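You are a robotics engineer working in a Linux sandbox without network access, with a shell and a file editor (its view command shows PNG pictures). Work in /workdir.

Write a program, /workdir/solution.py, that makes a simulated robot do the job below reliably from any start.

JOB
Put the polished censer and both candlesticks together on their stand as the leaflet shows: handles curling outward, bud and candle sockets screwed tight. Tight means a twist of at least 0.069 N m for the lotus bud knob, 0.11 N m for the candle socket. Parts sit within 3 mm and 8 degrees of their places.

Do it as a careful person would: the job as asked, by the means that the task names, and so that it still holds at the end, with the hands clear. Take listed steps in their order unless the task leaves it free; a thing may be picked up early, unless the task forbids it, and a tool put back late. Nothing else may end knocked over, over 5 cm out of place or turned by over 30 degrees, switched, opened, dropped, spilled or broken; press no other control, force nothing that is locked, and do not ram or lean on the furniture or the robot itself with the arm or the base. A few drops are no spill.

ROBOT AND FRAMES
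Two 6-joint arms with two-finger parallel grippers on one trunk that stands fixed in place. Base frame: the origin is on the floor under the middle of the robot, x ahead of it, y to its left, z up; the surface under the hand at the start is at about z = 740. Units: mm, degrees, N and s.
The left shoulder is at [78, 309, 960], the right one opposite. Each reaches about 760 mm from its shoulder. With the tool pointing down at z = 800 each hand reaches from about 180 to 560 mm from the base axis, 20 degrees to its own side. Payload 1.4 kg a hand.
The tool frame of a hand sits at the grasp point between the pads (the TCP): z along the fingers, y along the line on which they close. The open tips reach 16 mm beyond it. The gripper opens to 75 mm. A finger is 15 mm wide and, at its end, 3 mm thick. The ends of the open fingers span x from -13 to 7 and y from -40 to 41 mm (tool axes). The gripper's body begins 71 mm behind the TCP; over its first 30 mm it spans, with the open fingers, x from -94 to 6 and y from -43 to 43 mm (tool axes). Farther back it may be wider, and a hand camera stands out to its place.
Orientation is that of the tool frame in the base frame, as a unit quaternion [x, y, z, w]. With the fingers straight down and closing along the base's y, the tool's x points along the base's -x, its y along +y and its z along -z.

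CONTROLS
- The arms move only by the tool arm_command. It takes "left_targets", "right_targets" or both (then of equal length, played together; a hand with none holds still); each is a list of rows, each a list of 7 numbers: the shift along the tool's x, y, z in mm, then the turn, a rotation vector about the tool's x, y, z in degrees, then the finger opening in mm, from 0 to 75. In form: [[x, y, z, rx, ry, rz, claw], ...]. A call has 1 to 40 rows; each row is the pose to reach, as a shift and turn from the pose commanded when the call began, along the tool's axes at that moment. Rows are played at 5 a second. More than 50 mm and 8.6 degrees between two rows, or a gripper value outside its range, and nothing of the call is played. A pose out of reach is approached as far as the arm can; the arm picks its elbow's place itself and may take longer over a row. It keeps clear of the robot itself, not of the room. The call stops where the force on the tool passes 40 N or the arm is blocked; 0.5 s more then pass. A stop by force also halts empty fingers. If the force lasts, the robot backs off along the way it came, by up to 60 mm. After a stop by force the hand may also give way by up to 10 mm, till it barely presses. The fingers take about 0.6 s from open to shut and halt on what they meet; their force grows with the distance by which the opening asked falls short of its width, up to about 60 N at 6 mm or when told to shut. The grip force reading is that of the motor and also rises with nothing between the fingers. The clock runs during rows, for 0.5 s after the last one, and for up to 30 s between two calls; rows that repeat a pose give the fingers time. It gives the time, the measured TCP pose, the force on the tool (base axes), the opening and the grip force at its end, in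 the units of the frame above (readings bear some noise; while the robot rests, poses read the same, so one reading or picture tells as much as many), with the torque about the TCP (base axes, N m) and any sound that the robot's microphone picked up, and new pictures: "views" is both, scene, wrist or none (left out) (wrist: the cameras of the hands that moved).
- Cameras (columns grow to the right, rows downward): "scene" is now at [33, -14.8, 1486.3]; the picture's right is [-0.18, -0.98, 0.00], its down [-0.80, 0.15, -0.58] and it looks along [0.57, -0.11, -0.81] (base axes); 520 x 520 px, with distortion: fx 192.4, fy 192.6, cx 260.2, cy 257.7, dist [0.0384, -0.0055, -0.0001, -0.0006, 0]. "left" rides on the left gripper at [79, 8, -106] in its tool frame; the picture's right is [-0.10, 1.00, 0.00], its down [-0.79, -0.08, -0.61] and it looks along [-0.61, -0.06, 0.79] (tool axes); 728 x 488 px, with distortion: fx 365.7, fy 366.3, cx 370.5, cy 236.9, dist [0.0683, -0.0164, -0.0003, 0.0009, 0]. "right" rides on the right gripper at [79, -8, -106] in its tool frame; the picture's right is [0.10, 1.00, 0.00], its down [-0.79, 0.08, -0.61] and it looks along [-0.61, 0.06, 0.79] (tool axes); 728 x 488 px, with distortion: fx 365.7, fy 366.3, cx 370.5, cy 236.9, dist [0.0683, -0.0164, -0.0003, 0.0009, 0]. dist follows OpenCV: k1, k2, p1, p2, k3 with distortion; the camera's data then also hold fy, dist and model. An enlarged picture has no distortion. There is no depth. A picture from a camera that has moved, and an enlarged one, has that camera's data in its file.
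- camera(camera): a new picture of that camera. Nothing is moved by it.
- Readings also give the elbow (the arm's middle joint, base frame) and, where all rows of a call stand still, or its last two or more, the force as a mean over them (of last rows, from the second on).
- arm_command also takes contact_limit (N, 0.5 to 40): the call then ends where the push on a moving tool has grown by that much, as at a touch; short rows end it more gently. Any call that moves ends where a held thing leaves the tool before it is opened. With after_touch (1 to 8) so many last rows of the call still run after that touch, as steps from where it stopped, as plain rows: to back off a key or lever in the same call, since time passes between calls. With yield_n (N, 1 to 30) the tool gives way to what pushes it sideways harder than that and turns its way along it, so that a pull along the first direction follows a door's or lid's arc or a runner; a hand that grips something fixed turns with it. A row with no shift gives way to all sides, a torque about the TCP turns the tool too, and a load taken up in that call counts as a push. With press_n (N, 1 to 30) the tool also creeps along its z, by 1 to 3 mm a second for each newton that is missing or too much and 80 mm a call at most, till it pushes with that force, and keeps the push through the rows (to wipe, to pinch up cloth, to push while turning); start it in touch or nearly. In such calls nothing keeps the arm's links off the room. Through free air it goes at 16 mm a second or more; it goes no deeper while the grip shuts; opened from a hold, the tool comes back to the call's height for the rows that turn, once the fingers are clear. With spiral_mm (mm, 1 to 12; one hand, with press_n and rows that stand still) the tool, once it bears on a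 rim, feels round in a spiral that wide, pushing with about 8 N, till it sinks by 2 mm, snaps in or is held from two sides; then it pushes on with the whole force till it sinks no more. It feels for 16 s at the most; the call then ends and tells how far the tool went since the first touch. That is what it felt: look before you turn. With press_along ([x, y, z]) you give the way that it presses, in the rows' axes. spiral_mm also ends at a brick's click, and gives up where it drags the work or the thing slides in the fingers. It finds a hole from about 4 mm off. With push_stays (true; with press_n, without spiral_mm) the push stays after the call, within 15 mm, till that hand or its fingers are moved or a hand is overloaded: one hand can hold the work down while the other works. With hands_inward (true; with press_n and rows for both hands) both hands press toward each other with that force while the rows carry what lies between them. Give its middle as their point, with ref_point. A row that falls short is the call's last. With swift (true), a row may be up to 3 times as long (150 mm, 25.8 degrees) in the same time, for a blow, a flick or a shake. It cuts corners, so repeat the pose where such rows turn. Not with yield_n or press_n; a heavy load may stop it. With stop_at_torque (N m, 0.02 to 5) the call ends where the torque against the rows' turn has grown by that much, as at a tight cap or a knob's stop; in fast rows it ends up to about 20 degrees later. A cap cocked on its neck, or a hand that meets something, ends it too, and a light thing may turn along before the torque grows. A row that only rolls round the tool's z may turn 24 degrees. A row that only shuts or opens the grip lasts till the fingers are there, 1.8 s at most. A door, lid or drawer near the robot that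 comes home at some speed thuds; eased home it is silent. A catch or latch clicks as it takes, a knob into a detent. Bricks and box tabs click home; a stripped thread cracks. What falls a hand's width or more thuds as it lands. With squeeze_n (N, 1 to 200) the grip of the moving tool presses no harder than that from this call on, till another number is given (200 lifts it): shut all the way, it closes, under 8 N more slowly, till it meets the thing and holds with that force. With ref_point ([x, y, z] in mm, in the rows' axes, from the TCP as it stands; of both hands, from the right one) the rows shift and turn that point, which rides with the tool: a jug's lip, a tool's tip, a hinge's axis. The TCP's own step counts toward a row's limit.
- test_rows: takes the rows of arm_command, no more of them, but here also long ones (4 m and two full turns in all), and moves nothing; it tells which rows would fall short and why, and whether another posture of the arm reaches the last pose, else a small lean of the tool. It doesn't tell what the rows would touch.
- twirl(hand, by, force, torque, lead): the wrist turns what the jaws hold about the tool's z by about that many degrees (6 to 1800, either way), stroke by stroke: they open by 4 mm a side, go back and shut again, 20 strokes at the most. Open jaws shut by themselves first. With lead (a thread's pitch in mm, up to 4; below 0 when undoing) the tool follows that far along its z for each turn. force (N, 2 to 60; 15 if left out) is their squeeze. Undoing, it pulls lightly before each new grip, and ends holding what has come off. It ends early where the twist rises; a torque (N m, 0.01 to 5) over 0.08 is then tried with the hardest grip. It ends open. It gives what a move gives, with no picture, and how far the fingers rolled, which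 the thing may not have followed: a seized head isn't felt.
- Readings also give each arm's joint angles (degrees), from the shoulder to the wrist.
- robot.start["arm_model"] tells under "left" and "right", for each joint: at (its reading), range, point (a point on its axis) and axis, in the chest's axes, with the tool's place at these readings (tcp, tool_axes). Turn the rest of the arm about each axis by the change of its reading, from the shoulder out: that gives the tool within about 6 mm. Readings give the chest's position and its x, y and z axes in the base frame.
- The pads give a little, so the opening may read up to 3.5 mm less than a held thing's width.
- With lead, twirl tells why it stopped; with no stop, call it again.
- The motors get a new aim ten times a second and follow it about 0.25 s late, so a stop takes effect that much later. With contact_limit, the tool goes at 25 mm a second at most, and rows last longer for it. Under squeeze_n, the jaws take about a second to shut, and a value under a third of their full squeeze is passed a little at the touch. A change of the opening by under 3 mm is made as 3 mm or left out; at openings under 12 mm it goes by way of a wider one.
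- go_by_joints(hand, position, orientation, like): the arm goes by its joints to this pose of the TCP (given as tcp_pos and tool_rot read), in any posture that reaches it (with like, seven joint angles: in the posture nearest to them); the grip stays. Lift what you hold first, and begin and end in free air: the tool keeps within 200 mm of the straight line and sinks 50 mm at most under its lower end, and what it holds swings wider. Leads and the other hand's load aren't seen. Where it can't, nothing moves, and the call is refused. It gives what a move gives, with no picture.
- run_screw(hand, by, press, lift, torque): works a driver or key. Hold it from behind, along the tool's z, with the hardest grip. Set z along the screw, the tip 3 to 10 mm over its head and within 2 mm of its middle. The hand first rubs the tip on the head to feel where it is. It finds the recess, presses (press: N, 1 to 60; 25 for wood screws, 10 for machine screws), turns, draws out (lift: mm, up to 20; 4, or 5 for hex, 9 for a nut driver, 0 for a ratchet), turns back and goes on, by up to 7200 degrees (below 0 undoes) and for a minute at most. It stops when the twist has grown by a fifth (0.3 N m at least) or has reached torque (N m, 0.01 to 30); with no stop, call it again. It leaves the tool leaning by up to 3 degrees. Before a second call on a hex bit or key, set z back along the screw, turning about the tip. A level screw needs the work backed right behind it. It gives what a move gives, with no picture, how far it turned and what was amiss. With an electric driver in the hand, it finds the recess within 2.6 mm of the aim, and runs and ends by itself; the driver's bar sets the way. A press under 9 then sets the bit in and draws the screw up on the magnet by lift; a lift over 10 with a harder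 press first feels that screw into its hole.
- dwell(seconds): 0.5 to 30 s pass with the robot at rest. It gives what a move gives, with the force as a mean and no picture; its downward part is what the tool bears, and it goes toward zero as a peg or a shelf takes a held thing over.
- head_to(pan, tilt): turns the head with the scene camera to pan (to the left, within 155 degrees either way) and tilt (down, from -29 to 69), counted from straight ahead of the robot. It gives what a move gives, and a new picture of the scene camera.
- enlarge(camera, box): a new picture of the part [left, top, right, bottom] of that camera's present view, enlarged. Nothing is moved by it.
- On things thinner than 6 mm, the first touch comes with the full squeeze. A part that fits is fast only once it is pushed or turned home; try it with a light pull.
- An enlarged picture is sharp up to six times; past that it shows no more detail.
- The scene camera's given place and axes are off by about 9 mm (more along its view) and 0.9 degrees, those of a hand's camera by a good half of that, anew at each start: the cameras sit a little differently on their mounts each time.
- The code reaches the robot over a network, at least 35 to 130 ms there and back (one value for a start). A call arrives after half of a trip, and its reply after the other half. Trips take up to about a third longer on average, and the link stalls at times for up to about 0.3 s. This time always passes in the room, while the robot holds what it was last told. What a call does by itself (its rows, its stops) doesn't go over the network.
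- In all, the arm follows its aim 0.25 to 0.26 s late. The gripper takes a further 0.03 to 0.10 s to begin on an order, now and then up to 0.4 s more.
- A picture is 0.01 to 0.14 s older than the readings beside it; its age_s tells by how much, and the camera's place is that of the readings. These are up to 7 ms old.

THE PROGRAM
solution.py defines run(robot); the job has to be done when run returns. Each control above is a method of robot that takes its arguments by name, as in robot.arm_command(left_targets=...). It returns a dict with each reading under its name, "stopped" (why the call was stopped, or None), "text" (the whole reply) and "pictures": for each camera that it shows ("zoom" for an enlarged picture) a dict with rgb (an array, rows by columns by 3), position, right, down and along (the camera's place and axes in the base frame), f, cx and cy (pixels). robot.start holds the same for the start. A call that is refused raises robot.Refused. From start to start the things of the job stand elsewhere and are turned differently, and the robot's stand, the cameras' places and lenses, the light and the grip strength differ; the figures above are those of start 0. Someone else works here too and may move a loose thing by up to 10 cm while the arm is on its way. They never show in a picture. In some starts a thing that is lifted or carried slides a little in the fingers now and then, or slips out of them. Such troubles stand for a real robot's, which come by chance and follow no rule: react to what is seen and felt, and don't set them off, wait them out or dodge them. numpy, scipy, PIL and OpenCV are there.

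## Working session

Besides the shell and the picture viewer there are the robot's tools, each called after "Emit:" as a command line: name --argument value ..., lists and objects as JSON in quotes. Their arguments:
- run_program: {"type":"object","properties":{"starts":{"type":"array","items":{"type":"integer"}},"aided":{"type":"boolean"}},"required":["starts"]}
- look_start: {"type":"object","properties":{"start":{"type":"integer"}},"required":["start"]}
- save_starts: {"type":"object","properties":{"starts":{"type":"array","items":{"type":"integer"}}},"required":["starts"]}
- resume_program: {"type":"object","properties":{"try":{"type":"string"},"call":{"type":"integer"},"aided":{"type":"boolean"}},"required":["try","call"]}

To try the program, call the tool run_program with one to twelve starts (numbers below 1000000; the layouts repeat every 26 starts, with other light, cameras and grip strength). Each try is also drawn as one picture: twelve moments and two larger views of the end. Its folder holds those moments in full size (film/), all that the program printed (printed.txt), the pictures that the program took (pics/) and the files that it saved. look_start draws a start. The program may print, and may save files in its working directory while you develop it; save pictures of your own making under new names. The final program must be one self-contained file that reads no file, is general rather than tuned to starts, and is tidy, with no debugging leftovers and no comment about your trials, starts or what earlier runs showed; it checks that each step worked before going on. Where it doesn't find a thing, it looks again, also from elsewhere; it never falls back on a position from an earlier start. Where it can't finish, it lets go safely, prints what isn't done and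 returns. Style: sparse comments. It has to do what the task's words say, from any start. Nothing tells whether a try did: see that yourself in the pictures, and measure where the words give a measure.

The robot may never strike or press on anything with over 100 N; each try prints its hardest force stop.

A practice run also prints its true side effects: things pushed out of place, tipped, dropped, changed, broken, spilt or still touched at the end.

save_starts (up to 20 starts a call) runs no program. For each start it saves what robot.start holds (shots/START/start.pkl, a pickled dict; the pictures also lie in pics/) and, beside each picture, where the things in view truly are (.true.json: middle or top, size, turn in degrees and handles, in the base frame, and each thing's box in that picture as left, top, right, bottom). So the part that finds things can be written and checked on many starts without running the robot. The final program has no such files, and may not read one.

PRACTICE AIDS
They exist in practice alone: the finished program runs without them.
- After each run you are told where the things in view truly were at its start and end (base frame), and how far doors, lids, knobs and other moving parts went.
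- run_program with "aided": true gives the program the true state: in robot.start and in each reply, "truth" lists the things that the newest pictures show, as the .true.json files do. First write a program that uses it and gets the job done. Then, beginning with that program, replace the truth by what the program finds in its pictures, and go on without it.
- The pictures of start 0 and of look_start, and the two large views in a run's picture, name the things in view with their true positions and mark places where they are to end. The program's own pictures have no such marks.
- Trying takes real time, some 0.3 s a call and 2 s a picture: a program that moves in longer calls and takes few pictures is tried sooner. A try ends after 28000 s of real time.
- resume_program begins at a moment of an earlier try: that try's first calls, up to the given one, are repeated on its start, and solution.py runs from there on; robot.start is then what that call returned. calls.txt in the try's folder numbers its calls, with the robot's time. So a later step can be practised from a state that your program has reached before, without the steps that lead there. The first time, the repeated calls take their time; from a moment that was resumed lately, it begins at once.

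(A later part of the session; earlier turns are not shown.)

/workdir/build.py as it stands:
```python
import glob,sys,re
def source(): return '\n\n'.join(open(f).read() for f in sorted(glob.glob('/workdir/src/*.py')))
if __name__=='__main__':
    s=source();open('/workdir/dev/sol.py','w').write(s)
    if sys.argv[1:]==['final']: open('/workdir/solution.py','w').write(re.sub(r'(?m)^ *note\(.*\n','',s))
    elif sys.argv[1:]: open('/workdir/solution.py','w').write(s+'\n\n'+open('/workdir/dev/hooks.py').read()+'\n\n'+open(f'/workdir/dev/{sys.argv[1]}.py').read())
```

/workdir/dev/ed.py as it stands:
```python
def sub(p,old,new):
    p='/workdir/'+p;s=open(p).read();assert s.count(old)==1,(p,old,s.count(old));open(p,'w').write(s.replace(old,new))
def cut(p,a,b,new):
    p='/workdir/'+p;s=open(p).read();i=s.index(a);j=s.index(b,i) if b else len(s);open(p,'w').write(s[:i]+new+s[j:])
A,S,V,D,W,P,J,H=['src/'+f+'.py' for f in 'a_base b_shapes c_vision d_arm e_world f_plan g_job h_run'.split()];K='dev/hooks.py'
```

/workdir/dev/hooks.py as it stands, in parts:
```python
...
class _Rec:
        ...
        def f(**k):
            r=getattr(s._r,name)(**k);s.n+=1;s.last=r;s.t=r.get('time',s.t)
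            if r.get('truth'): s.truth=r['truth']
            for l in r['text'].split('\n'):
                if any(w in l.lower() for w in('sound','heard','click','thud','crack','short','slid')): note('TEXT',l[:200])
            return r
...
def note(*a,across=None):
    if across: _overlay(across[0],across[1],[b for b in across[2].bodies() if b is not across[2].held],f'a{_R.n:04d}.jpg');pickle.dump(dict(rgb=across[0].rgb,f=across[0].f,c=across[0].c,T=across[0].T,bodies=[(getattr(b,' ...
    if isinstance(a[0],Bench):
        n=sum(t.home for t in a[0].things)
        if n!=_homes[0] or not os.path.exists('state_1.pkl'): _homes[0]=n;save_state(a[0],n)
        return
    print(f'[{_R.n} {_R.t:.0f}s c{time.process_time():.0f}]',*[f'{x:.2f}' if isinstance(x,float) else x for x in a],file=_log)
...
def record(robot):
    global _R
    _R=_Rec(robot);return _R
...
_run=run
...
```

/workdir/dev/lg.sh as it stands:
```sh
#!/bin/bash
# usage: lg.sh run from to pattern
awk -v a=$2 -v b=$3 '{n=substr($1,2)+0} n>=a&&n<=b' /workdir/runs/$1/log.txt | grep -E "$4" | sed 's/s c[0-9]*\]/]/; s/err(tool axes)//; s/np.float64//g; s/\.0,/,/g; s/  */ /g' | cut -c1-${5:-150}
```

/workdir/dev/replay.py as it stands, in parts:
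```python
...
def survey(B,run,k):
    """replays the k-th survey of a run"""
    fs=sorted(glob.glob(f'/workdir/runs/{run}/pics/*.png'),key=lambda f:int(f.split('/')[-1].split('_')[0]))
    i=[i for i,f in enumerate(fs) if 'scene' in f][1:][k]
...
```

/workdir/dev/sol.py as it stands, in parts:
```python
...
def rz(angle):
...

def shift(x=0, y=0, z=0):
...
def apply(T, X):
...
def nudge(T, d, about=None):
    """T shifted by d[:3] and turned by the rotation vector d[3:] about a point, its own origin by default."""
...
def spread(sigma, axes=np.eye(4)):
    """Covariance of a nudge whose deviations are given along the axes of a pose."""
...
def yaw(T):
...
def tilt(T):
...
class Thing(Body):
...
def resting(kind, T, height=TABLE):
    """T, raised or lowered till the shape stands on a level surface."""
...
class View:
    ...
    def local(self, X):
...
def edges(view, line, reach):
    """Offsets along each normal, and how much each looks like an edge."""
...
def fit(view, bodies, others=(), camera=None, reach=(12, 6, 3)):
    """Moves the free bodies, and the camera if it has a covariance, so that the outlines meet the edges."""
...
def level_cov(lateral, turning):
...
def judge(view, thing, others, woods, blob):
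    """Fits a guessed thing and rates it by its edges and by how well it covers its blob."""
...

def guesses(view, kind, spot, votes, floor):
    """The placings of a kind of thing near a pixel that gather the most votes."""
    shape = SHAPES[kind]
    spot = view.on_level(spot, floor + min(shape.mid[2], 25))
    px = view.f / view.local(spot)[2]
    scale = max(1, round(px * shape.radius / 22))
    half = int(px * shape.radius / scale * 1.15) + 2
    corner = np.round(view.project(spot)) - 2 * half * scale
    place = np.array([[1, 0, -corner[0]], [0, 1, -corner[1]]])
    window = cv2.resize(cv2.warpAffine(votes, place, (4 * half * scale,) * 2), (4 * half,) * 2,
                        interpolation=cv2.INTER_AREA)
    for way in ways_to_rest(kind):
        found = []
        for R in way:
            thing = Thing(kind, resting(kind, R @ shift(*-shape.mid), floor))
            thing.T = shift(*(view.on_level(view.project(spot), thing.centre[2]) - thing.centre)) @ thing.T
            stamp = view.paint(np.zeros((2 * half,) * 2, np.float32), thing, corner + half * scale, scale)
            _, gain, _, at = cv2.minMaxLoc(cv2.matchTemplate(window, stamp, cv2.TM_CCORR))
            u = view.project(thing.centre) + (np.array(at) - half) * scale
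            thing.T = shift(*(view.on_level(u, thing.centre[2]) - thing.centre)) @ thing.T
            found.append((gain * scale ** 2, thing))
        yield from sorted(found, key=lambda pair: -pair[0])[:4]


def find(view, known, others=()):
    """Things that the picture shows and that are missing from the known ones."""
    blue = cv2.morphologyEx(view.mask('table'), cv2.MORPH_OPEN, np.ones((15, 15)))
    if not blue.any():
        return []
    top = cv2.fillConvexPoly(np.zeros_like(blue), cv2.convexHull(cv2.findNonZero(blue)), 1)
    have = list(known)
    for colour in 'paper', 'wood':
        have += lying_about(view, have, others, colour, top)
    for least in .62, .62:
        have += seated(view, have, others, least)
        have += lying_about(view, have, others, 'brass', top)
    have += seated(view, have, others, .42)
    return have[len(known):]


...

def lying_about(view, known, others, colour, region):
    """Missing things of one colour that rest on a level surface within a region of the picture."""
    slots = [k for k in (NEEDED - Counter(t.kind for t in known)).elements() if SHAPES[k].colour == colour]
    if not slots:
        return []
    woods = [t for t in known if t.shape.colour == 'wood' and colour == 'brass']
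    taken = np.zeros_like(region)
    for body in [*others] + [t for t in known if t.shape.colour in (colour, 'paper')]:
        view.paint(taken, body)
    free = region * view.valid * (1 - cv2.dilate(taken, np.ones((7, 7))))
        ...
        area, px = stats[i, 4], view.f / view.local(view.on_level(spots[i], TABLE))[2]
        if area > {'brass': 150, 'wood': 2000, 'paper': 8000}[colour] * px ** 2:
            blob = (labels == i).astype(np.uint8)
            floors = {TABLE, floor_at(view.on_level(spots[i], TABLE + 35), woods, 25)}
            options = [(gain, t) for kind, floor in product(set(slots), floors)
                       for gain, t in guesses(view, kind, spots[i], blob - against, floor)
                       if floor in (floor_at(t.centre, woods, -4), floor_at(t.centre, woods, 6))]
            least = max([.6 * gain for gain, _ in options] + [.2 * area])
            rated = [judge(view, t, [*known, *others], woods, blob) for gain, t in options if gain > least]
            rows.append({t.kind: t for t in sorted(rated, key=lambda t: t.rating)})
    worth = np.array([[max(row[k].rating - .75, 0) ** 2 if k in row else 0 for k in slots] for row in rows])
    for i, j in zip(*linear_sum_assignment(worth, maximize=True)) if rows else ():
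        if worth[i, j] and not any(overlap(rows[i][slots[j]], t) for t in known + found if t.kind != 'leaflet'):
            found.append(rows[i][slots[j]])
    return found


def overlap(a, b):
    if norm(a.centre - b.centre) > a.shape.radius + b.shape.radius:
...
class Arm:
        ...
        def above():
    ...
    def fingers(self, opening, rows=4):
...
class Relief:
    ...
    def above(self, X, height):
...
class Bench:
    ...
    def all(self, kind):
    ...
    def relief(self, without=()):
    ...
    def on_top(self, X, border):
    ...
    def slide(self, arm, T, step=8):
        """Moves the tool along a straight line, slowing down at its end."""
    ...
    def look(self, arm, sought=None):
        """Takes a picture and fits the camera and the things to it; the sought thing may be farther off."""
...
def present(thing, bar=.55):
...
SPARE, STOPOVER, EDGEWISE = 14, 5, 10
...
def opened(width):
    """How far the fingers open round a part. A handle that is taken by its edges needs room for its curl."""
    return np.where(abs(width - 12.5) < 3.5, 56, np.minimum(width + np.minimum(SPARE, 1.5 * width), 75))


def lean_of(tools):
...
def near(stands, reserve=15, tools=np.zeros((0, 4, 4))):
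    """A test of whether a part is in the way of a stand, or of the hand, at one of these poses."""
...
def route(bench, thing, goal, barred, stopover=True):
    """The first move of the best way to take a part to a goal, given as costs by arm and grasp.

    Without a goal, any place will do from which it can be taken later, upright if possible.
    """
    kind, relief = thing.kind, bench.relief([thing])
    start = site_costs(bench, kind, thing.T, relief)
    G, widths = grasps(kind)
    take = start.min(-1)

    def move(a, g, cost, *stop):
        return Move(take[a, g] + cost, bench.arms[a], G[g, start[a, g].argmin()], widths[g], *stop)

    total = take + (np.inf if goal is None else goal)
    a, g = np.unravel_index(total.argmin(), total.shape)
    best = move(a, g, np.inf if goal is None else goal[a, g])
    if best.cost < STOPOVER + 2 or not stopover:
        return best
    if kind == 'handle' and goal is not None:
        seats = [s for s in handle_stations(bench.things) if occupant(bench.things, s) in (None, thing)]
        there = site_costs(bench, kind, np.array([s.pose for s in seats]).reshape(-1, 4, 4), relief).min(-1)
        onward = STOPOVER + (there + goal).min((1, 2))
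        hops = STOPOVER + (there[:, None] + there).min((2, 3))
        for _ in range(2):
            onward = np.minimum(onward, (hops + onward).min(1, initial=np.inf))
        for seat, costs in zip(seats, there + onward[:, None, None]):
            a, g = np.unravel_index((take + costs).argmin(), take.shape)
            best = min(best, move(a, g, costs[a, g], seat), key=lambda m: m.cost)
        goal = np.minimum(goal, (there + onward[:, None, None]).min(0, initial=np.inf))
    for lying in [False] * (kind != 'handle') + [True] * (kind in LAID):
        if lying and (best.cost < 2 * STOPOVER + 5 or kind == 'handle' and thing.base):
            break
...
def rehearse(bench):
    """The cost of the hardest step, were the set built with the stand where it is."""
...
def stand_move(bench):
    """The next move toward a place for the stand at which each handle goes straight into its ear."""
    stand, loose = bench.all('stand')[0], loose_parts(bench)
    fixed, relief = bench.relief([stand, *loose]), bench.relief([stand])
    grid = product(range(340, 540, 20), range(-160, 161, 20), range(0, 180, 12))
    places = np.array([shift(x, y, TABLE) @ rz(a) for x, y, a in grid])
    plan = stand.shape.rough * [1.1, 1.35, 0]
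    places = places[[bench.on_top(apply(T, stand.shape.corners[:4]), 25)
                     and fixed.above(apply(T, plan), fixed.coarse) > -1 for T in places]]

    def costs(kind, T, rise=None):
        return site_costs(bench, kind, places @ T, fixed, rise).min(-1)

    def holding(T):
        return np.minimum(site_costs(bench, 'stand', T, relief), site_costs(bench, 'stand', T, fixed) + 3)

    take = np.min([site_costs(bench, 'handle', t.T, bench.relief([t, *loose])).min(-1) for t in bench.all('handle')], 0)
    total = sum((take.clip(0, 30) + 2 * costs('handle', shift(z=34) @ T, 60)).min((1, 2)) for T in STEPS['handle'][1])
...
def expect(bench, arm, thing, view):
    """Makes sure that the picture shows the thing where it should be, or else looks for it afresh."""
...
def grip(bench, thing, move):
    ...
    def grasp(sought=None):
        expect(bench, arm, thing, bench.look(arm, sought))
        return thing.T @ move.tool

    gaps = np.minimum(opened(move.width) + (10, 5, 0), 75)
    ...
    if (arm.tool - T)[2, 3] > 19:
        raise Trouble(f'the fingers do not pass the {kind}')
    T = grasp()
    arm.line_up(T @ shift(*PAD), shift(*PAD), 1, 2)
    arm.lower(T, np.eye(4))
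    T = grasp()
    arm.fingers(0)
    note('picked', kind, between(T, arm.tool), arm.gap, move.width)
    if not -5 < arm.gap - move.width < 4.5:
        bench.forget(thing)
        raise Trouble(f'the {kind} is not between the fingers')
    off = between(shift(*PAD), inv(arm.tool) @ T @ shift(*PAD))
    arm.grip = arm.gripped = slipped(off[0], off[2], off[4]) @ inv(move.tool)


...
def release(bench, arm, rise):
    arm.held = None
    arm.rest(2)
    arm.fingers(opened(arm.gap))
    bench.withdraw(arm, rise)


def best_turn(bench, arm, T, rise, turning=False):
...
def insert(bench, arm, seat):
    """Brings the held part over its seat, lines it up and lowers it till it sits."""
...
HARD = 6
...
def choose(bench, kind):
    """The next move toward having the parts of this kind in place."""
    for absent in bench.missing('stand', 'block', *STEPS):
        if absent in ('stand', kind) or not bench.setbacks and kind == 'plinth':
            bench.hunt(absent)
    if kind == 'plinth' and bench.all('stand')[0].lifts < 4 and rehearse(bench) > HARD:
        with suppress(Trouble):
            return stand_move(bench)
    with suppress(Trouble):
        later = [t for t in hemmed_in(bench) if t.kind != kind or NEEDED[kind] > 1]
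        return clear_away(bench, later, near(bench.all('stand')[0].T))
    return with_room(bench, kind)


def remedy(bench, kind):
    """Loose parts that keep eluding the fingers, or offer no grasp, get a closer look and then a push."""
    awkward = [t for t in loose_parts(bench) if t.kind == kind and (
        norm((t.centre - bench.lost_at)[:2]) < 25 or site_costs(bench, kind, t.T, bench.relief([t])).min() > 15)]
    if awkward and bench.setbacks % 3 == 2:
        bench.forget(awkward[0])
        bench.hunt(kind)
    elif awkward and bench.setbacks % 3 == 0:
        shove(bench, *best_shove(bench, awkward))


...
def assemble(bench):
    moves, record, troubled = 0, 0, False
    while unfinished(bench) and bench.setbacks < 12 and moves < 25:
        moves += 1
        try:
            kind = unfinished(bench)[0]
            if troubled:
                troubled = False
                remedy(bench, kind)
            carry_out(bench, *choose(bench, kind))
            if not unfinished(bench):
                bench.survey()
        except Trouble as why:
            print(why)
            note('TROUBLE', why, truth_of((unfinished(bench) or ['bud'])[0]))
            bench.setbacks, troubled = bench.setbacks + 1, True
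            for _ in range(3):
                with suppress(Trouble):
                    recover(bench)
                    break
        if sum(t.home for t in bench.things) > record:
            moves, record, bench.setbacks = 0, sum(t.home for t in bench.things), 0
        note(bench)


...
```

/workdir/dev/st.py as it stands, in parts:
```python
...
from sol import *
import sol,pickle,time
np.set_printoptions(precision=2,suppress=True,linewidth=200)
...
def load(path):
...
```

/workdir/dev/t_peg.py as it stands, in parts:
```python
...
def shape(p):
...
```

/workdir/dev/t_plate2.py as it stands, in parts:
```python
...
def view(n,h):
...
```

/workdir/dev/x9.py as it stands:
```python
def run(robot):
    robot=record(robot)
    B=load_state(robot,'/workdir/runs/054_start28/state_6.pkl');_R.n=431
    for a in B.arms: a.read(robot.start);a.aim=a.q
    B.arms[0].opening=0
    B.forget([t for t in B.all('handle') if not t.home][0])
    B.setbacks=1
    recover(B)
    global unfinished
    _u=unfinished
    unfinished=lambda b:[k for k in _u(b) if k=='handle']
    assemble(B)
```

View /workdir/v/a.png

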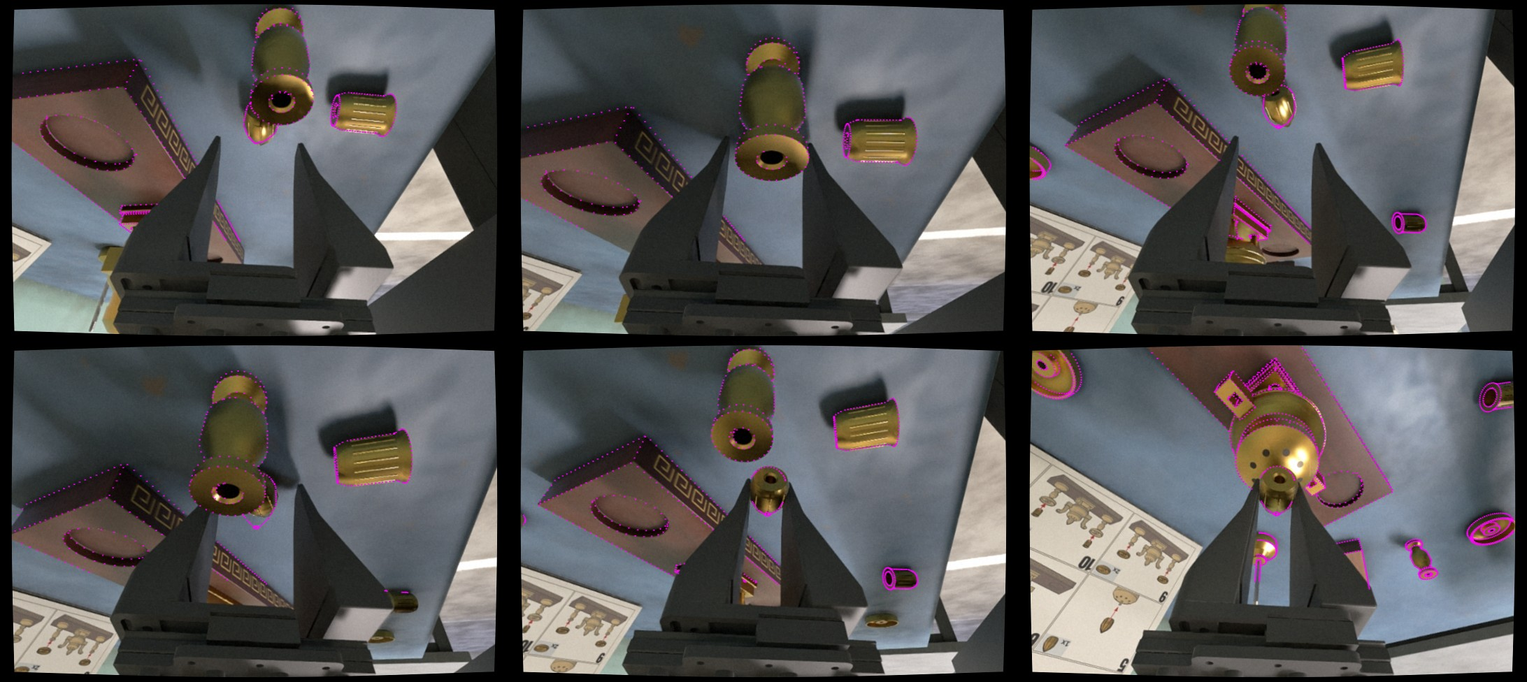

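```bash
cd /workdir; cat dev/replay.py; ls runs/056_start31/ | grep -v jpg | tr '\n' ' '; ls runs/056_start31/pics | sed -n 1,400p | grep -v json | tr '\n' ' ' | cut -c1-1500; grep -n "head_to\|camera" runs/056_start31/calls.txt | awk '{print $1,$4}' | tr '\n' ' ' | cut -c1-900
```

```text
from st import *
import json,glob
from PIL import Image
def pic(f):
    d=json.load(open(f[:-4]+'.json'));d['rgb']=np.array(Image.open(f).convert('RGB'));return d
class R:
    def __init__(s,files): s.files=list(files)
    def head_to(s,**k): return dict(pictures=dict(scene=pic(s.files.pop(0))))
    def enlarge(s,**k): return dict(pictures=dict(zoom=pic(s.files.pop(0))))
def survey(B,run,k):
    """replays the k-th survey of a run"""
    fs=sorted(glob.glob(f'/workdir/runs/{run}/pics/*.png'),key=lambda f:int(f.split('/')[-1].split('_')[0]))
    i=[i for i,f in enumerate(fs) if 'scene' in f][1:][k]
    B.robot=R(fs[i:]);B.park=lambda *a:None
    return B.survey()
calls.txt film film.png log.txt pics plays.pkl printed.txt solution.py state_1.pkl 000_left.png 000_right.png 000_scene.png 008_scene.png 009_zoom.png 010_zoom.png 011_zoom.png 012_zoom.png 013_zoom.png 014_zoom.png 015_zoom.png 016_zoom.png 020_zoom.png 021_left.png 025_left.png 028_left.png 032_left.png 039_zoom.png 040_right.png 043_right.png 047_right.png 050_right.png 054_right.png 056_right.png 060_right.png 064_right.png 067_right.png 082_left.png 088_left.png 097_left.png 101_left.png 104_left.png 116_left.png 118_left.png 121_left.png 125_left.png 128_left.png 141_right.png 146_right.png 150_right.png 153_right.png 165_scene.png 166_zoom.png 167_zoom.png 168_zoom.png 169_zoom.png 170_zoom.png 171_zoom.png 172_zoom.png 173_zoom.png 177_left.png 188_scene.png 189_zoom.png 190_zoom.png 191_zoom.png 192_zoom.png 193_zoom.png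 194_zoom.png 195_zoom.png 196_zoom.png 200_left.png 211_scene.png 212_zoom.png 213_zoom.png 214_zoom.png 215_zoom.png 216_zoom.png 217_zoom.png 218_zoom.png 219_zoom.png 223_right.png 228_scene.png 229_zoom.png 230_zoom.png 231_zoom.png 232_zoom.png 233_zoom.png 234_zoom.png 235_zoom.png 236_zoom.png 240_left.png 245_scene.png 246_zoom.png 247_zoom.png 248_zoom.png 249_zoom.png 250_zoom.png 251_zoom.png 252_zoom.png 253_zoom.png 257_left.png 262_scene.png 263_zoom.png 264_zoom.png 265_zoom.png 266_zoom.png 267_zoom.png 268_zoom.png 269_zoom.png 270_zoom.png 274_left.png 279_scene.png 280_zoom.png 281_zoom.png 282_zoom.png 283_zoom.png 284_zoom.png 285_zoom.png 286_zoom.png 287_zoom.png 290_left.png 296_scene.png 297_zoom.png 298_zo
7:7 head_to 19:19 camera 22:22 camera 25:25 camera 28:28 camera 34:34 camera 37:37 camera 40:40 camera 43:43 camera 46:46 camera 48:48 camera 51:51 camera 54:54 camera 57:57 camera 69:69 camera 74:74 camera 82:82 camera 85:85 camera 88:88 camera 98:98 camera 100:100 camera 103:103 camera 106:106 camera 109:109 camera 120:120 camera 124:124 camera 128:128 camera 131:131 camera 141:141 head_to 152:152 camera 162:162 head_to 173:173 camera 183:183 head_to 194:194 camera 199:199 head_to 210:210 camera 215:215 head_to 226:226 camera 231:231 head_to 242:242 camera 247:247 head_to 258:258 camera 263:263 head_to 274:274 camera 279:279 head_to 290:290 camera 295:295 head_to 306:306 camera 311:311 head_to 322:322 camera 327:327 head_to 
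```

```bash
cd /workdir; cat > /tmp/e.py <<'E'
import sys;sys.path.insert(0,'/workdir/dev')
from ed import *
sub(V,"def guesses(view,",'''def propped(view, thing, others):
    """The best fit of a loose thing under the assumption that one of its sides lies on something."""
    corners, fits = apply(thing.T, thing.shape.corners), []
    reach = np.array([.15, .08, .04]) * view.f / view.local(thing.centre)[2] * min(thing.shape.radius, 60) + 2
    for way in rz(yaw(thing.T) + np.arange(0, 360, 45)):
        angle = min(1000 / np.ptp(corners @ way[:3, 1]), 20)
        body = Thing(thing.kind, nudge(thing.T, np.r_[0, 0, 0, angle * way[:3, 0]], thing.centre))
        for slant, px in ((angle / 2, reach), (angle / 4, reach[1:]), (.001, reach[1:])):
            body.T, body.cov = resting(thing.kind, body.T, corners[:, 2].min()), spread([6, 6, .001, slant, slant, 4])
            fit(view, [body], others, reach=px)
        fits.append(body)
    return max(fits, key=lambda b: b.score)


def guesses(view,''')
E
python /tmp/e.py; python build.py; cd dev; cat > t_prop.py <<'E'
from replay import *
def rep(B,v,only=None):
    out=[]
    for t in B.things:
        if t.base or t.kind=='leaflet' or only and t.kind not in only: continue
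        t.cov=level_cov(2,2);o=[x for x in B.things if x is not t];fit(v,[t],o,reach=(4,3))
        t0=time.time();b=propped(v,t,o)
        out.append(f'{t.kind[:4]} {t.score:.2f}>{b.score:.2f} t{abs(tilt(b.T)-tilt(t.T)):.0f} z{(b.centre-t.centre)[2]:.0f}')
    print(' | '.join(out),round(time.time()-t0,1),flush=True)
if __name__=='__main__':
  for run,ks in (('056_start31',(0,1,2)),('056_start36',(0,)),('056_start38',(0,)),('056_start32',(0,)),('054_start28',(0,))):
    B=load(f'/workdir/runs/{run}/'+sorted(f for f in os.listdir(f'/workdir/runs/{run}') if f.startswith('state'))[0]) if (os:=__import__('os')) else 0
    for k in ks:
        B.things=[];B.scene_error=None
        v=survey(B,run,k);print(run,k);rep(B,v)
E
OPENBLAS_NUM_THREADS=1 python t_prop.py
```

```text
056_start31 0
stan 0.80>0.79 t0 z0 | bloc 0.72>0.72 t1 z0 | stem 0.70>0.42 t14 z2 | bowl 0.66>0.69 t0 z0 | sock 0.78>0.78 t1 z-0 | stem 0.71>0.41 t14 z2 | sock 0.78>0.79 t1 z0 | plin 0.75>0.77 t1 z1 | bud 0.81>0.81 t0 z-0 | dish 0.85>0.86 t0 z0 | dish 0.80>0.83 t1 z0 | foot 0.77>0.45 t11 z4 | lid 0.79>0.79 t1 z0 | foot 0.71>0.56 t4 z2 0.2
056_start31 1
bloc 0.72>0.72 t1 z0 | stan 0.58>0.77 t4 z11 | stem 0.72>0.42 t14 z2 | bowl 0.66>0.69 t0 z0 | stem 0.61>0.52 t11 z2 | sock 0.78>0.79 t1 z0 | foot 0.78>0.76 t1 z0 | plin 0.73>0.76 t1 z1 | bud 0.81>0.81 t0 z-0 | dish 0.87>0.87 t0 z0 | dish 0.81>0.83 t1 z0 | lid 0.80>0.80 t1 z0 | foot 0.71>0.64 t2 z1 0.2
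056_start31 2
bloc 0.72>0.72 t0 z0 | stan 0.57>0.76 t4 z11 | stem 0.72>0.42 t14 z2 | bowl 0.67>0.69 t0 z0 | stem 0.61>0.52 t11 z2 | sock 0.78>0.80 t1 z0 | foot 0.78>0.77 t1 z0 | plin 0.73>0.76 t2 z1 | bud 0.81>0.80 t0 z-0 | dish 0.87>0.87 t0 z0 | dish 0.81>0.81 t1 z0 | lid 0.80>0.80 t1 z0 | foot 0.72>0.72 t0 z0 0.2
056_start36 0
bloc 0.70>0.70 t1 z1 | stan 0.83>0.72 t2 z5 | lid 0.78>0.80 t2 z1 | foot 0.72>0.70 t2 z1 | dish 0.71>0.72 t1 z0 | foot 0.74>0.74 t1 z0 | stem 0.67>0.45 t25 z2 | bowl 0.62>0.64 t0 z0 | stem 0.70>0.51 t20 z2 | bud 0.67>0.72 t9 z-0 | plin 0.70>0.70 t0 z0 | dish 0.70>0.71 t1 z0 | sock 0.69>0.72 t1 z0 | sock 0.55>0.65 t5 z1 0.1
056_start38 0
stan 0.86>0.84 t0 z1 | bloc 0.73>0.72 t1 z1 | foot 0.74>0.70 t2 z1 | plin 0.72>0.72 t1 z0 | stem 0.73>0.47 t11 z2 | bowl 0.66>0.67 t0 z0 | bud 0.83>0.82 t0 z-0 | sock 0.76>0.77 t1 z0 | foot 0.76>0.68 t3 z1 | dish 0.77>0.79 t0 z0 | dish 0.85>0.86 t1 z0 | sock 0.76>0.78 t5 z1 | lid 0.79>0.79 t1 z0 | stem 0.70>0.43 t24 z2 0.2
056_start32 0
bloc 0.75>0.74 t1 z1 | stan 0.81>0.75 t1 z4 | bowl 0.67>0.68 t0 z0 | stem 0.69>0.45 t16 z2 | foot 0.74>0.75 t0 z0 | plin 0.68>0.69 t0 z0 | dish 0.80>0.80 t0 z0 | sock 0.68>0.69 t2 z0 | dish 0.72>0.72 t1 z0 | sock 0.76>0.79 t1 z0 | stem 0.65>0.45 t24 z2 | foot 0.74>0.74 t1 z0 | lid 0.70>0.71 t1 z0 | bud 0.80>0.80 t0 z-0 0.1
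054_start28 0
bloc 0.74>0.73 t0 z0 | stan 0.82>0.80 t1 z1 | stem 0.75>0.45 t16 z2 | sock 0.78>0.78 t0 z-0 | plin 0.69>0.70 t1 z1 | sock 0.84>0.85 t1 z0 | dish 0.74>0.75 t0 z0 | foot 0.73>0.74 t1 z0 | bowl 0.68>0.69 t0 z0 | dish 0.87>0.87 t0 z0 | lid 0.82>0.82 t0 z0 | stem 0.70>0.46 t24 z2 | foot 0.77>0.58 t5 z2 | bud 0.76>0.81 t22 z4 0.1
```

```bash
cd /workdir; cat > /tmp/e.py <<'E'
import sys;sys.path.insert(0,'/workdir/dev')
from ed import *
sub(V,"""            rated = [judge(view, t, [*known, *others], woods, blob) for gain, t in options if gain > least]
            rows.append({t.kind: t for t in sorted(rated, key=lambda t: t.rating)})
""","""            rated = [judge(view, t, [*known, *others], woods, blob) for gain, t in options if gain > least]
            rows.append({t.kind: t for t in sorted(rated, key=lambda t: t.rating)})
            if colour != 'paper' and all(t.score < .65 or t.rating < 1 for t in rated):
                for level in list(rows[-1].values()):
                    aslant = judge(view, propped(view, level, [*known, *others]), [*known, *others], woods, blob)
                    note('aslant', level.kind, level.score, level.rating, aslant.score, aslant.rating, tilt(level.T), tilt(aslant.T), (aslant.centre - level.centre)[2])
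                    if aslant.score > level.score + .12 and (aslant.centre - level.centre)[2] > 3:
                        aslant.rating -= .05
                        rows[-1][level.kind] = aslant
""")
sub(P,'''    """How far the fingers open round a part. A handle that is taken by its edges needs room for its curl."""
    return np.where(abs(width - 12.5) < 3.5, 56, np.minimum(width + np.minimum(SPARE, 1.5 * width), 75))
''','''    """How far the fingers open round a part."""
    return np.minimum(width + np.minimum(SPARE, 1.5 * width), 75)
''')
sub(P,"""    take = start.min(-1)

""","""    # The curl of an upright handle keeps the fingers from coming down on its edges.
    curl = np.where((widths > 6) & (kind == 'handle'), np.inf, 0)
    take = start.min(-1) + (curl if tilt(thing.T) < 30 else 0)

""")
sub(P,"""        onward = STOPOVER + (there + goal).min((1, 2))
        hops = STOPOVER + (there[:, None] + there).min((2, 3))
""","""        onward = STOPOVER + (there + curl + goal).min((1, 2))
        hops = STOPOVER + (there[:, None] + curl + there).min((2, 3))
""")
sub(P,"""    plan = stand.shape.rough * [1.1, 1.35, 0]
    places = places[[bench.on_top(apply(T, stand.shape.corners[:4]), 25)
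                     and fixed.above(apply(T, plan), fixed.coarse) > -1 for T in places]]
""","""    # A stand that lies aslant hides what it lies on.
    plan, taken = stand.shape.rough * [1.1, 1.35, 0], bench.relief(loose) if tilt(stand.T) > 1 else fixed
    places = places[[bench.on_top(apply(T, stand.shape.corners[:4]), 25)
                     and taken.above(apply(T, plan), taken.coarse) > -1 for T in places]]
""")
sub(H,"""    if kind == 'plinth' and bench.all('stand')[0].lifts < 4 and rehearse(bench) > HARD:
""","""    stand = bench.all('stand')[0]
    if kind == 'plinth' and (tilt(stand.T) > 1 or stand.lifts < 4 and rehearse(bench) > HARD):
""")
sub(H,"near(bench.all('stand')[0].T))\n    return with_room","near(stand.T))\n    return with_room")
sub(H,"bench.setbacks % 3 == 2","bench.setbacks in (2, 5, 8)")
sub(H,"bench.setbacks % 3 == 0","bench.setbacks in (3, 6, 9)")
sub(H,"moves, record, troubled = 0, 0, False","moves, record, troubled = 0, sum(t.home for t in bench.things), False")
sub(J,"    if not -5 < arm.gap - move.width < 4.5:","    if not -5 < arm.gap - move.width < 5.8:")
sub(J,"""    arm.fingers(opened(arm.gap))
""","""    arm.fingers(opened(arm.gap))
    if abs(lean_of(arm.tool)) > 48:
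        bench.slide(arm, arm.tool @ shift(z=-16))
""")
sub(J,"""        expect(bench, arm, thing, bench.look(arm, sought))
        return thing.T @ move.tool
""","""        view = bench.look(arm, sought)
        if sought or thing.seen > 60 or present(thing):
            expect(bench, arm, thing, view)
        return thing.T @ move.tool
""")
E
python /tmp/e.py; python build.py; cd dev; export OPENBLAS_NUM_THREADS=1; sed -i 's/^import sol,pickle,time/import sol,pickle,time,os/' st.py; (timeout 560 python t_fall.py 1 048_start16 049_start20 > /tmp/f1.txt 2>&1 &  timeout 560 python t_fall.py 2  054_start28 054_start26 > /tmp/f2.txt 2>&1; wait); cat /tmp/f1.txt /tmp/f2.txt | sed "s/'//g; s/hand>//g" | cut -c1-170
```

```text
(True, [x, x, table(t94,w6,c43), block(w6,l60,c34), bowl(w6,l20,c6)])
048_start16 0 [637. 467. 765.] 52 True [x, x, table(t90,w14,c79), bowl(w14,l60,c54), bowl(w6,l10,c21)] 4
048_start16 1 [606. 459. 765.] -162 False [x, x, x, shove, x, x, x, shove, x, x, x, shove] 17
048_start16 2 [635. 440. 769.] -166 True [x, x, foot>table(t0,w6,c6), bowl(w6,l-30,c32), bowl(w6,l15,c24)] 13
048_start16 3 [599. 433. 776.] 109 False [x, x, x, shove, x, x, x, noshove] 10
048_start16 0 [646. 440. 765.] 145 True [x, x, table(t90,w14,c77), bowl(w14,l60,c54), bowl(w6,l10,c21)] 4
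048_start16 1 [598. 430. 765.] -90 True [x, x, table(t90,w14,c71), bowl(w14,l60,c54), bowl(w6,l20,c20)] 4
048_start16 2 [615. 484. 747.] -7 True [x, x, table(t68,w6,c61), bowl(w6,l50,c33), bowl(w6,l15,c24)] 4
048_start16 3 [610. 446. 776.] -11 True [bowl(w6,l-55,c14)] 0
049_start20 0 [569. 526. 743.] -136 True [x, x, x, shove, block(w14,l55,c39), bowl(w6,l20,c5)] 5
049_start20 1 [560. 523. 743.] -30 True [x, x, table(t90,w14,c110), block(w14,l55,c75), bowl(w6,l15,c43)] 4
049_start20 2 [579. 456. 769.] -53 True [x, x, x, shove, table(t68,w6,c24), block(w6,l50,c14), bowl(w6,l20,c4)] 6
049_start20 3 [549. 449. 776.] -58 True [x, x, block(w6,l55,c56), bowl(w6,l15,c41)] 3
049_start20 0 [570. 455. 765.] -89 True [table(t90,w14,c53), block(w14,l55,c35), bowl(w6,l20,c3)] 1
049_start20 1 [556. 473. 765.] -114 True [x, x, table(t90,w14,c94), block(w14,l55,c75), bowl(w6,l15,c43)] 4
049_start20 2 [585. 423. 769.] -71 False [x, x, x, shove, x, x, x, shove, x, x, x, shove] 14
049_start20 3 [556. 483. 776.] -52 True [x, x, block(w6,l55,c73), bowl(w6,l15,c41)] 3
(True, [x, x, table(t94,w6,c43), block(w6,l60,c34), bowl(w6,l20,c6)])
054_start28 0 [602. 445. 765.] -67 False [x, x, x, shove, x, x, x, shove, x, x, x, shove] 15
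054_start28 1 [510. 526. 743.] -98 False [x, x, x, shove, x, x, x, shove, x, x, x, shove] 15
054_start28 2 [584. 491. 769.] 99 True [x, x, x, shove, table(t68,w6,c21), block(w6,l50,c13), bowl(w6,l25,c5)] 7
054_start28 3 [584. 436. 776.] 152 True [x, x, table(t94,w6,c63), table(t94,w6,c41), block(w6,l60,c34), bowl(w6,l20,c6)] 5
054_start28 0 [592. 483. 765.] -114 False [x, x, x, shove, x, x, x, shove, x, x, x, shove] 15
054_start28 1 [600. 432. 765.] 125 False [x, x, x, shove, x, x, x, shove, x, x, x, shove] 15
054_start28 2 [602. 475. 769.] -81 True [x, x, x, shove, block(w6,l40,c15), bowl(w6,l20,c3)] 5
054_start28 3 [560. 491. 776.] 170 True [x, x, table(t94,w6,c61), block(w6,l60,c34), bowl(w6,l20,c6)] 4
054_start26 0 [565. 130. 743.] 38 True [x, x, table(t90,w14,c73), bowl(w14,l-60,c54), bowl(w6,l5,c20)] 4
054_start26 1 [647. 198. 765.] 146 True [x, x, x, shove, bowl(w14,l55,c42), bowl(w6,l30,c7)] 6
054_start26 2 [616. 221. 769.] -50 True [table(t68,w6,c22), block(w6,l35,c14), bowl(w6,l25,c5)] 1
054_start26 3 [607. 199. 776.] -139 True [foot>table(t0,w6,c5), table(t94,w6,c25), bowl(w6,l-55,c15)] 18
054_start26 0 [625. 226. 765.] -147 True [x, x, bowl(w14,l-55,c54), bowl(w6,l10,c19)] 3
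054_start26 1 [632. 181. 765.] 71 True [bowl(w14,l-60,c38), bowl(w6,l30,c5)] 1
054_start26 2 [645. 184. 769.] -143 True [bowl(w6,l-25,c15), bowl(w6,l25,c5)] 1
054_start26 3 [585. 137. 754.] 176 True [table(t94,w6,c24), bowl(w6,l-50,c14)] 1
```

```bash
cd /workdir/dev; export OPENBLAS_NUM_THREADS=1
python t_fall2.py 054_start28 048_start16 | cut -c1-260
```

```text
054_start28 [('leaf', 870, -26), ('bloc', 588, 434), ('stan', 457, 120), ('stem', 677, 205), ('sock', 680, -212), ('sock', 591, 290), ('dish', 579, -69), ('foot', 553, -197), ('dish', 441, 525), ('stem', 394, -203), ('foot', 357, 361)]
   block [590. 406.] 95 55:OK/reach 60:hand3/reach 65:hand-9/reach
   block [590. 406.] -175 
   block [585. 462.] 95 55:OK/reach 60:hand3/reach 65:hand-9/reach
   block [585. 462.] -175 
   bowl [480. 158.] 59 55:fing/reach 60:fing/reach 65:fing/reach
   bowl [480. 158.] 149 -65:fing/joint5 -60:fing/joint5 -55:fing/joint5 55:fing/fing 60:fing/fing 65:fing/fing
048_start16 [('leaf', 821, -21), ('bloc', 626, 409), ('stan', 473, 78), ('sock', 618, 264), ('foot', 508, 389), ('foot', 579, -38), ('stem', 451, 517), ('dish', 347, 348), ('sock', 327, -89), ('dish', 292, -178), ('stem', 272, -275)]
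   block [637. 383.] 113 55:hand-16/reach 60:hand-26/reach 65:hand-35/reach
   block [637. 383.] -157 
   block [616. 435.] 113 55:hand-67/reach 60:hand-77/reach 65:hand-103/reach
   block [616. 435.] -157 
   bowl [474. 122.] 89 55:fing/fing 60:fing/fing 65:fing/fing
   bowl [474. 122.] 179 55:OK/reach 60:OK/reach 65:OK/reach -65:OK/reach -60:OK/reach -55:OK/reach 55:reach/fing 60:reach/fing 65:reach/fing
```

```bash
cd /workdir; cat > dev/x9.py <<'E'
def run(robot):
    robot=record(robot)
    global unfinished
    _u=unfinished
    unfinished=lambda b:[k for k in _u(b) if k in ('plinth',)]
    _run(robot)
E
python build.py x9; grep -n "held thing left" runs/037_start14/log.txt | cut -c1-80
```

```text
46:[103 138s c18] TROUBLE the right arm stopped in row 7 (right hand): the held 
```

Emit:
resume_program --try "056_start31" --call 140

```text
start 31: the program ran to its end; ended at 616 s after 234 calls; force stops 0; side effects: none; picture: runs/057_start31/film.png
truly, at the start (base frame, mm): altar stand middle [611.0, -115.0, 752.0], turned 85.0 degrees; censer plinth middle [455.0, -136.0, 751.0], turned -114.0 degrees; censer bowl middle [604.0, -413.0, 774.0], turned -154.0 degrees; censer lid middle [371.0, -14.0, 758.0], turned 136.0 degrees; censer handle middle [596.0, 317.0, 779.0], turned -10.0 degrees; candlestick foot middle [376.0, 110.0, 794.0], turned 91.0 degrees; candlestick stem middle [531.0, 179.0, 767.0], turned 45.0 degrees; wax dish middle [413.0, 274.0, 746.0], turned -4.0 degrees; censer handle middle [586.0, 262.0, 779.0], turned -10.0 degrees; candlestick foot middle [339.0, -204.0, 794.0], turned -109.0 degrees; candlestick stem middle [703.0, -309.0, 767.0], turned -149.0 degrees; wax dish middle [390.0, -423.0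, 746.0], turned 76.0 degrees; lotus bud knob middle [460.0, 37.0, 750.0], turned 178.0 degrees; candle socket middle [571.0, 124.0, 751.0], turned 171.0 degrees; candle socket middle [549.0, -521.0, 751.0], turned -30.0 degrees; handle block middle [581.0, 292.0, 751.0], turned -100.0 degrees
truly, at the end (base frame, mm): altar stand middle [361.0, 165.0, 752.0], turned 86.0 degrees; censer plinth middle [361.0, 165.0, 769.0], turned -94.0 degrees; censer bowl middle [604.0, -413.0, 774.0], turned -154.0 degrees; censer lid middle [377.0, -84.0, 758.0], turned 121.0 degrees; censer handle middle [596.0, 317.0, 779.0], turned -10.0 degrees; candlestick foot middle [489.0, 424.0, 794.0], turned 136.0 degrees; candlestick stem middle [531.0, 179.0, 767.0], turned 45.0 degrees; wax dish middle [399.0, 393.0, 746.0], turned 11.0 degrees; censer handle middle [586.0, 262.0, 779.0], turned -10.0 degrees; candlestick foot middle [339.0, -204.0, 794.0], turned -109.0 degrees; candlestick stem middle [703.0, -309.0, 767.0], turned -149.0 degrees; wax dish middle [390.0, -423.0, 746.0], turned 76.0 degrees; lotus bud knob middle [460.0, 37.0, 750.0], turned 178.0 degrees; candle socket middle [565.0, 123.0, 751.0], turned 102.0 degrees; candle socket middle [549.0, -521.0, 751.0], turned -30.0 degrees
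a socket cannot be found
the stand is not where it was
The set is assembled.
```

```bash
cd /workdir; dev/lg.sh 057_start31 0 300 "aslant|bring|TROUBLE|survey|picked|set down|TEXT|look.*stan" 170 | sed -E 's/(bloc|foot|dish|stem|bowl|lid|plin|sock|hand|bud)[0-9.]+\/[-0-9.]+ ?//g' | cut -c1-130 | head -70
```

```text
[11 249] aslant block 0.60 1.13 0.72 1.17 0.00 2.26 2.29
[11 249] aslant stand 0.48 1.16 0.64 1.25 0.00 3.16 7.40
[11 249] aslant plinth 0.25 0.88 0.29 0.79 0.00 15.63 11.02
[11 249] aslant bowl 0.62 1.24 0.65 1.25 0.00 1.34 0.61
[11 249] aslant bud 0.41 0.79 0.45 0.74 113.00 108.98 0.29
[11 249] aslant stem 0.60 1.01 0.54 0.92 0.00 12.17 1.79
[11 249] aslant socket 0.36 0.87 0.42 0.81 87.00 100.22 3.26
[11 249] survey gone [] new ['leaf', 'bloc', 'stan', 'hand', 'hand', 'stem', 'bowl', 'stem', 'sock', 'foot', 'plin', 'bud', 'dish'
[18 265] look left True d [-1.8 -0.7 -1.2 0. 0.2 0.1] stan0.52/0.4 
[21 269] look left True d [-0.5 0.1 -0.8 0.2 0.1 -0.1] stan0.55/0.8 
[24 273] look left True d [-1.1 -1.7 0.2 -0.2 0.3 -0.1] stan0.57/0.7 
[30 283] look right True d [ 8.2 -5.1 3.9 -0.2 -1.8 -0.1] stan0.59/0.3 
[33 287] look right True d [ 0.5 -1.9 -0.8 0. -0. -0.1] stan0.50/0.4 
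[36 292] look right True d [-0. 1.1 -2.5 -0.6 0.1 0.1] stan0.45/0.8 
[39 296] look right True d [-0.9 0.6 -1. 0.1 0.2 0.1] stan0.50/0.7 
[44 308] look left True d [ 1.2 0.1 1.5 0.3 -0.2 0.1] stan0.57/0.6 
[49 320] look right True d [ 2.7 -0.2 1. -0.2 -0.2 -0.3] stan0.67/0.4 
[54 333] look left True d [ 0.6 1.3 -0.9 0.1 0.5 0. ] stan0.52/0.6 
[54 333] aslant socket 0.42 0.21 0.43 0.21 87.00 86.15 -0.11
[54 333] aslant socket 0.42 0.21 0.43 0.21 87.00 86.15 -0.11
[59 345] look right True d [-1.3 0.6 -0.6 0. 0.1 0.2] stan0.41/0.7 
[64 357] look left True d [ 0.5 0. 0.3 -0.1 0. -0.1] stan0.51/0.7 
[67 360] look left True d [-0. 0.9 -1.1 0.1 0. 0.1] stan0.40/0.9 
[70 366] look left True d [-1.7 -0.1 -2.4 0.1 0.1 -0.4] stan0.53/0.6 
[75 379] look right True d [ 0.8 -1. -0.4 0.6 0.2 -0.2] stan0.53/0.4 
[80 390] look left True d [ 0.6 -0.4 0.6 -0.3 -0.1 0.2] stan0.37/0.6 
[80 390] aslant socket 0.26 0.29 0.38 0.29 87.00 105.21 4.30
[80 390] aslant socket 0.26 0.29 0.38 0.29 87.00 105.21 4.30
[85 401] look right True d [-0.1 0.3 0.3 0. -0.1 0.1] stan0.58/0.5 
[95 424] look right True d [ 0.5 1.8 -0.2 -0. 0.2 0.3] stan0.74/1.0 
[100 435] look left True d [ 0.3 -0. -0.5 -0.1 0.1 0. ] stan0.49/0.7 
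[115 461] look right True d [-0.1 0.5 0.6 -0.2 -0.3 0.1] stan0.57/0.7 
[120 468] look left True d [ 0.4 0.6 0.4 0.2 -0.1 -0. ] stan0.33/0.7 
[130 486] TROUBLE a socket cannot be found []
[143 494] survey gone [] new [] missing ['socket']
[143 494] bring stand left 10.65 [565.28 -3.18 759.9 ] True
[146 507] look left False d [ 0.2 -0.2 -0.1 0. -0.1 0. ] stan0.36/0.3 
[146 507] aslant stand 0.29 0.97 0.57 1.17 0.00 4.20 11.57
[146 507] TROUBLE the stand is not where it was []
[159 517] survey gone [] new [] missing ['socket']
[159 517] bring stand left 11.95 [561.37 -2.32 764.07] True
[162 533] look left True d [ 0.5 -0.5 -1. 0.2 -0.1 -0.1] stan0.61/0.6
[165 536] look left True d [ 0.3 0.3 0.9 -0.1 -0.1 -0. ] stan0.60/0.6
[169 540] look left True d [-0. -0. -0.1 -0. -0. -0. ] stan0.58/0.5
[170 542] picked stand [ 0.79 0.24 1.23 -0.32 -0.04 -0.07] 51.20 52
[178 554] set down [-3.79 -1.23 -0.59 -0.03 1.03 -0.01] 0 0 0.19 [380. 160. 740.]
[192 564] survey gone [] new ['sock'] missing []
[192 564] bring plinth right 2.83 [ 466.5 -143.62 751. ] False
[195 574] look right True d [ 1.4 0.2 -1.5 -0.1 0.2 -0. ] stan0.59/0.1
[197 575] look right True d [-0. 0.4 0.2 0.1 0. 0.1] stan0.61/0.1
[201 580] look right True d [ 0. -0.1 -0.3 -0.1 0. -0. ] stan0.59/0.0
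[202 582] picked plinth [ 0.18 -1.05 0.58 -0.01 0.37 0.21] 47.50 48
[204 583] look right True d [-0.2 -0.5 -0.3 -0.1 0.1 0. ] stan0.63/0.0
[207 588] look right True d [ 0.5 -0.7 -0.4 -0.1 0.1 -0.1] stan0.62/0.5
[209 590] look right True d [0.1 0.3 0.9 0.1 0.1 0. ] stan0.79/0.6
[212 593] look right True d [-0.1 -0. -0.6 -0.1 0. 0. ] stan0.75/0.6
[216 597] look right True d [ 0.1 0.3 0.3 0.1 -0. 0. ] stan0.79/0.5
[223 605] look right True d [-0. -0.3 -1. -0.1 0.1 -0.1] stan0.81/0.7
[234 615] survey gone [] new [] missing []
```

```bash
cd /workdir; cat > /tmp/e.py <<'E'
import sys;sys.path.insert(0,'/workdir/dev')
from ed import *
sub(V,"have += lying_about(view, have, others, colour, top)","have += lying_about(view, have, others, colour, top, bool(known) and colour == 'wood')")
sub(V,"have += lying_about(view, have, others, 'brass', top)","have += lying_about(view, have, others, 'brass', top, bool(known))")
sub(V,'''def lying_about(view, known, others, colour, region):
    """Missing things of one colour that rest on a level surface within a region of the picture."""''','''def lying_about(view, known, others, colour, region, maybe_aslant):
    """Missing things of one colour that lie loose within a region of the picture."""''')
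sub(V,"if colour != 'paper' and all(","if maybe_aslant and all(")
E
python /tmp/e.py; sed -i "s/('plinth',)/('plinth','bowl')/" dev/x9.py; python build.py x9; sed -n 102,118p runs/037_start14/calls.txt | tr '\n' ';'
```

```text
102 134.5 s camera;103 137.7 s arm_command;104 138.4 s go_by_joints;105 139.2 s go_by_joints;106 140.6 s arm_command;107 141.5 s arm_command;108 142.8 s arm_command;109 144.8 s arm_command;110 148.6 s arm_command;111 149.3 s go_by_joints;112 150.4 s head_to;113 150.4 s enlarge;114 150.5 s enlarge;115 150.5 s enlarge;116 150.6 s enlarge;117 150.6 s enlarge;118 150.7 s enlarge;
```

Emit:
resume_program --try "037_start14" --call 111

```text
start 14: the program ran to its end; ended at 268 s after 101 calls; force stops 0; side effects: none; picture: runs/058_start14/film.png
truly, at the start (base frame, mm): altar stand middle [435.0, 0.0, 752.0], turned -90.0 degrees; censer plinth middle [315.0, 187.0, 751.0], turned -118.0 degrees; censer bowl middle [319.0, -317.0, 774.0], turned 103.0 degrees; censer lid middle [309.0, -20.0, 758.0], turned 90.0 degrees; censer handle middle [476.0, 372.0, 779.0], turned 3.0 degrees; candlestick foot middle [568.0, 75.0, 794.0], turned -42.0 degrees; candlestick stem middle [343.0, 403.0, 767.0], turned -77.0 degrees; wax dish middle [583.0, 345.0, 746.0], turned -66.0 degrees; censer handle middle [479.0, 316.0, 779.0], turned 3.0 degrees; candlestick foot middle [492.0, -247.0, 794.0], turned -56.0 degrees; candlestick stem middle [534.0, -65.0, 767.0], turned -85.0 degrees; wax dish middle [569.0, -147.0, 746.0], turned -91.0 degrees; lotus bud knob middle [426.0, -342.0, 750.0], turned -39.0 degrees; candle socket middle [393.0, 245.0, 751.0], turned 142.0 degrees; candle socket middle [688.0, -282.0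, 751.0], turned -168.0 degrees; handle block middle [468.0, 344.0, 751.0], turned -87.0 degrees
truly, at the end (base frame, mm): altar stand middle [435.0, 0.0, 752.0], turned -90.0 degrees; censer plinth middle [435.0, 0.0, 769.0], turned -90.0 degrees; censer bowl middle [435.0, 0.0, 807.0], turned -90.0 degrees; censer lid middle [309.0, -20.0, 758.0], turned 90.0 degrees; censer handle middle [476.0, 372.0, 779.0], turned 3.0 degrees; candlestick foot middle [568.0, 75.0, 794.0], turned -42.0 degrees; candlestick stem middle [343.0, 403.0, 767.0], turned -77.0 degrees; wax dish middle [583.0, 345.0, 746.0], turned -66.0 degrees; censer handle middle [479.0, 316.0, 779.0], turned 3.0 degrees; candlestick foot middle [492.0, -247.0, 794.0], turned -56.0 degrees; candlestick stem middle [534.0, -65.0, 767.0], turned -85.0 degrees; wax dish middle [569.0, -147.0, 746.0], turned -91.0 degrees; lotus bud knob middle [426.0, -342.0, 750.0], turned -39.0 degrees; candle socket middle [393.0, 245.0, 751.0], turned 142.0 degrees; candle socket middle [688.0, -282.0, 751.0], turned -168.0 degrees; handle block middle [468.0, 344.0, 751.0], turned -87.0 degrees
The set is assembled.
```

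```bash
cd /workdir; dev/lg.sh 058_start14 0 300 "aslant|bring|TROUBLE|survey|picked|set down|TEXT|held|seated|entry" 170 | cut -c1-150 | head -40
```

```text
[11 152] survey gone [] new ['leaf', 'bloc', 'stan', 'plin', 'hand', 'hand', 'sock', 'dish', 'foot', 'dish', 'stem', 'foot', 'bud', 'sock', 'bowl', 's
[39 195] bring bowl right 4.69 [ 352.85 -256.46 771.5 ] False
[51 213] picked bowl [ 0.16 0.94 0.17 -0.27 0.45 0.16] 53.20 54
[53 215] held bowl gap 53.2 None tilt 63 None
[56 223] held bowl gap 53.2 None tilt 0 None
[58 225] held bowl gap 53.2 None tilt 0 None
[67 234] held bowl gap 53.2 None tilt 0 None
[75 243] held bowl gap 53.2 None tilt 1 None
[82 252] entry [-1.26 -0.98 -4.76 -0.74 0.83 -0.04]
[83 252] held bowl gap 53.2 None tilt 1 None
[83 252] entry [ 0.38 -0.58 -3.98 -0.88 0.54 -0.41]
[86 256] seated [ 0.98 0.67 -1.01 0.06 -0.19 0.11]
[101 268] survey gone [] new [] missing []
```

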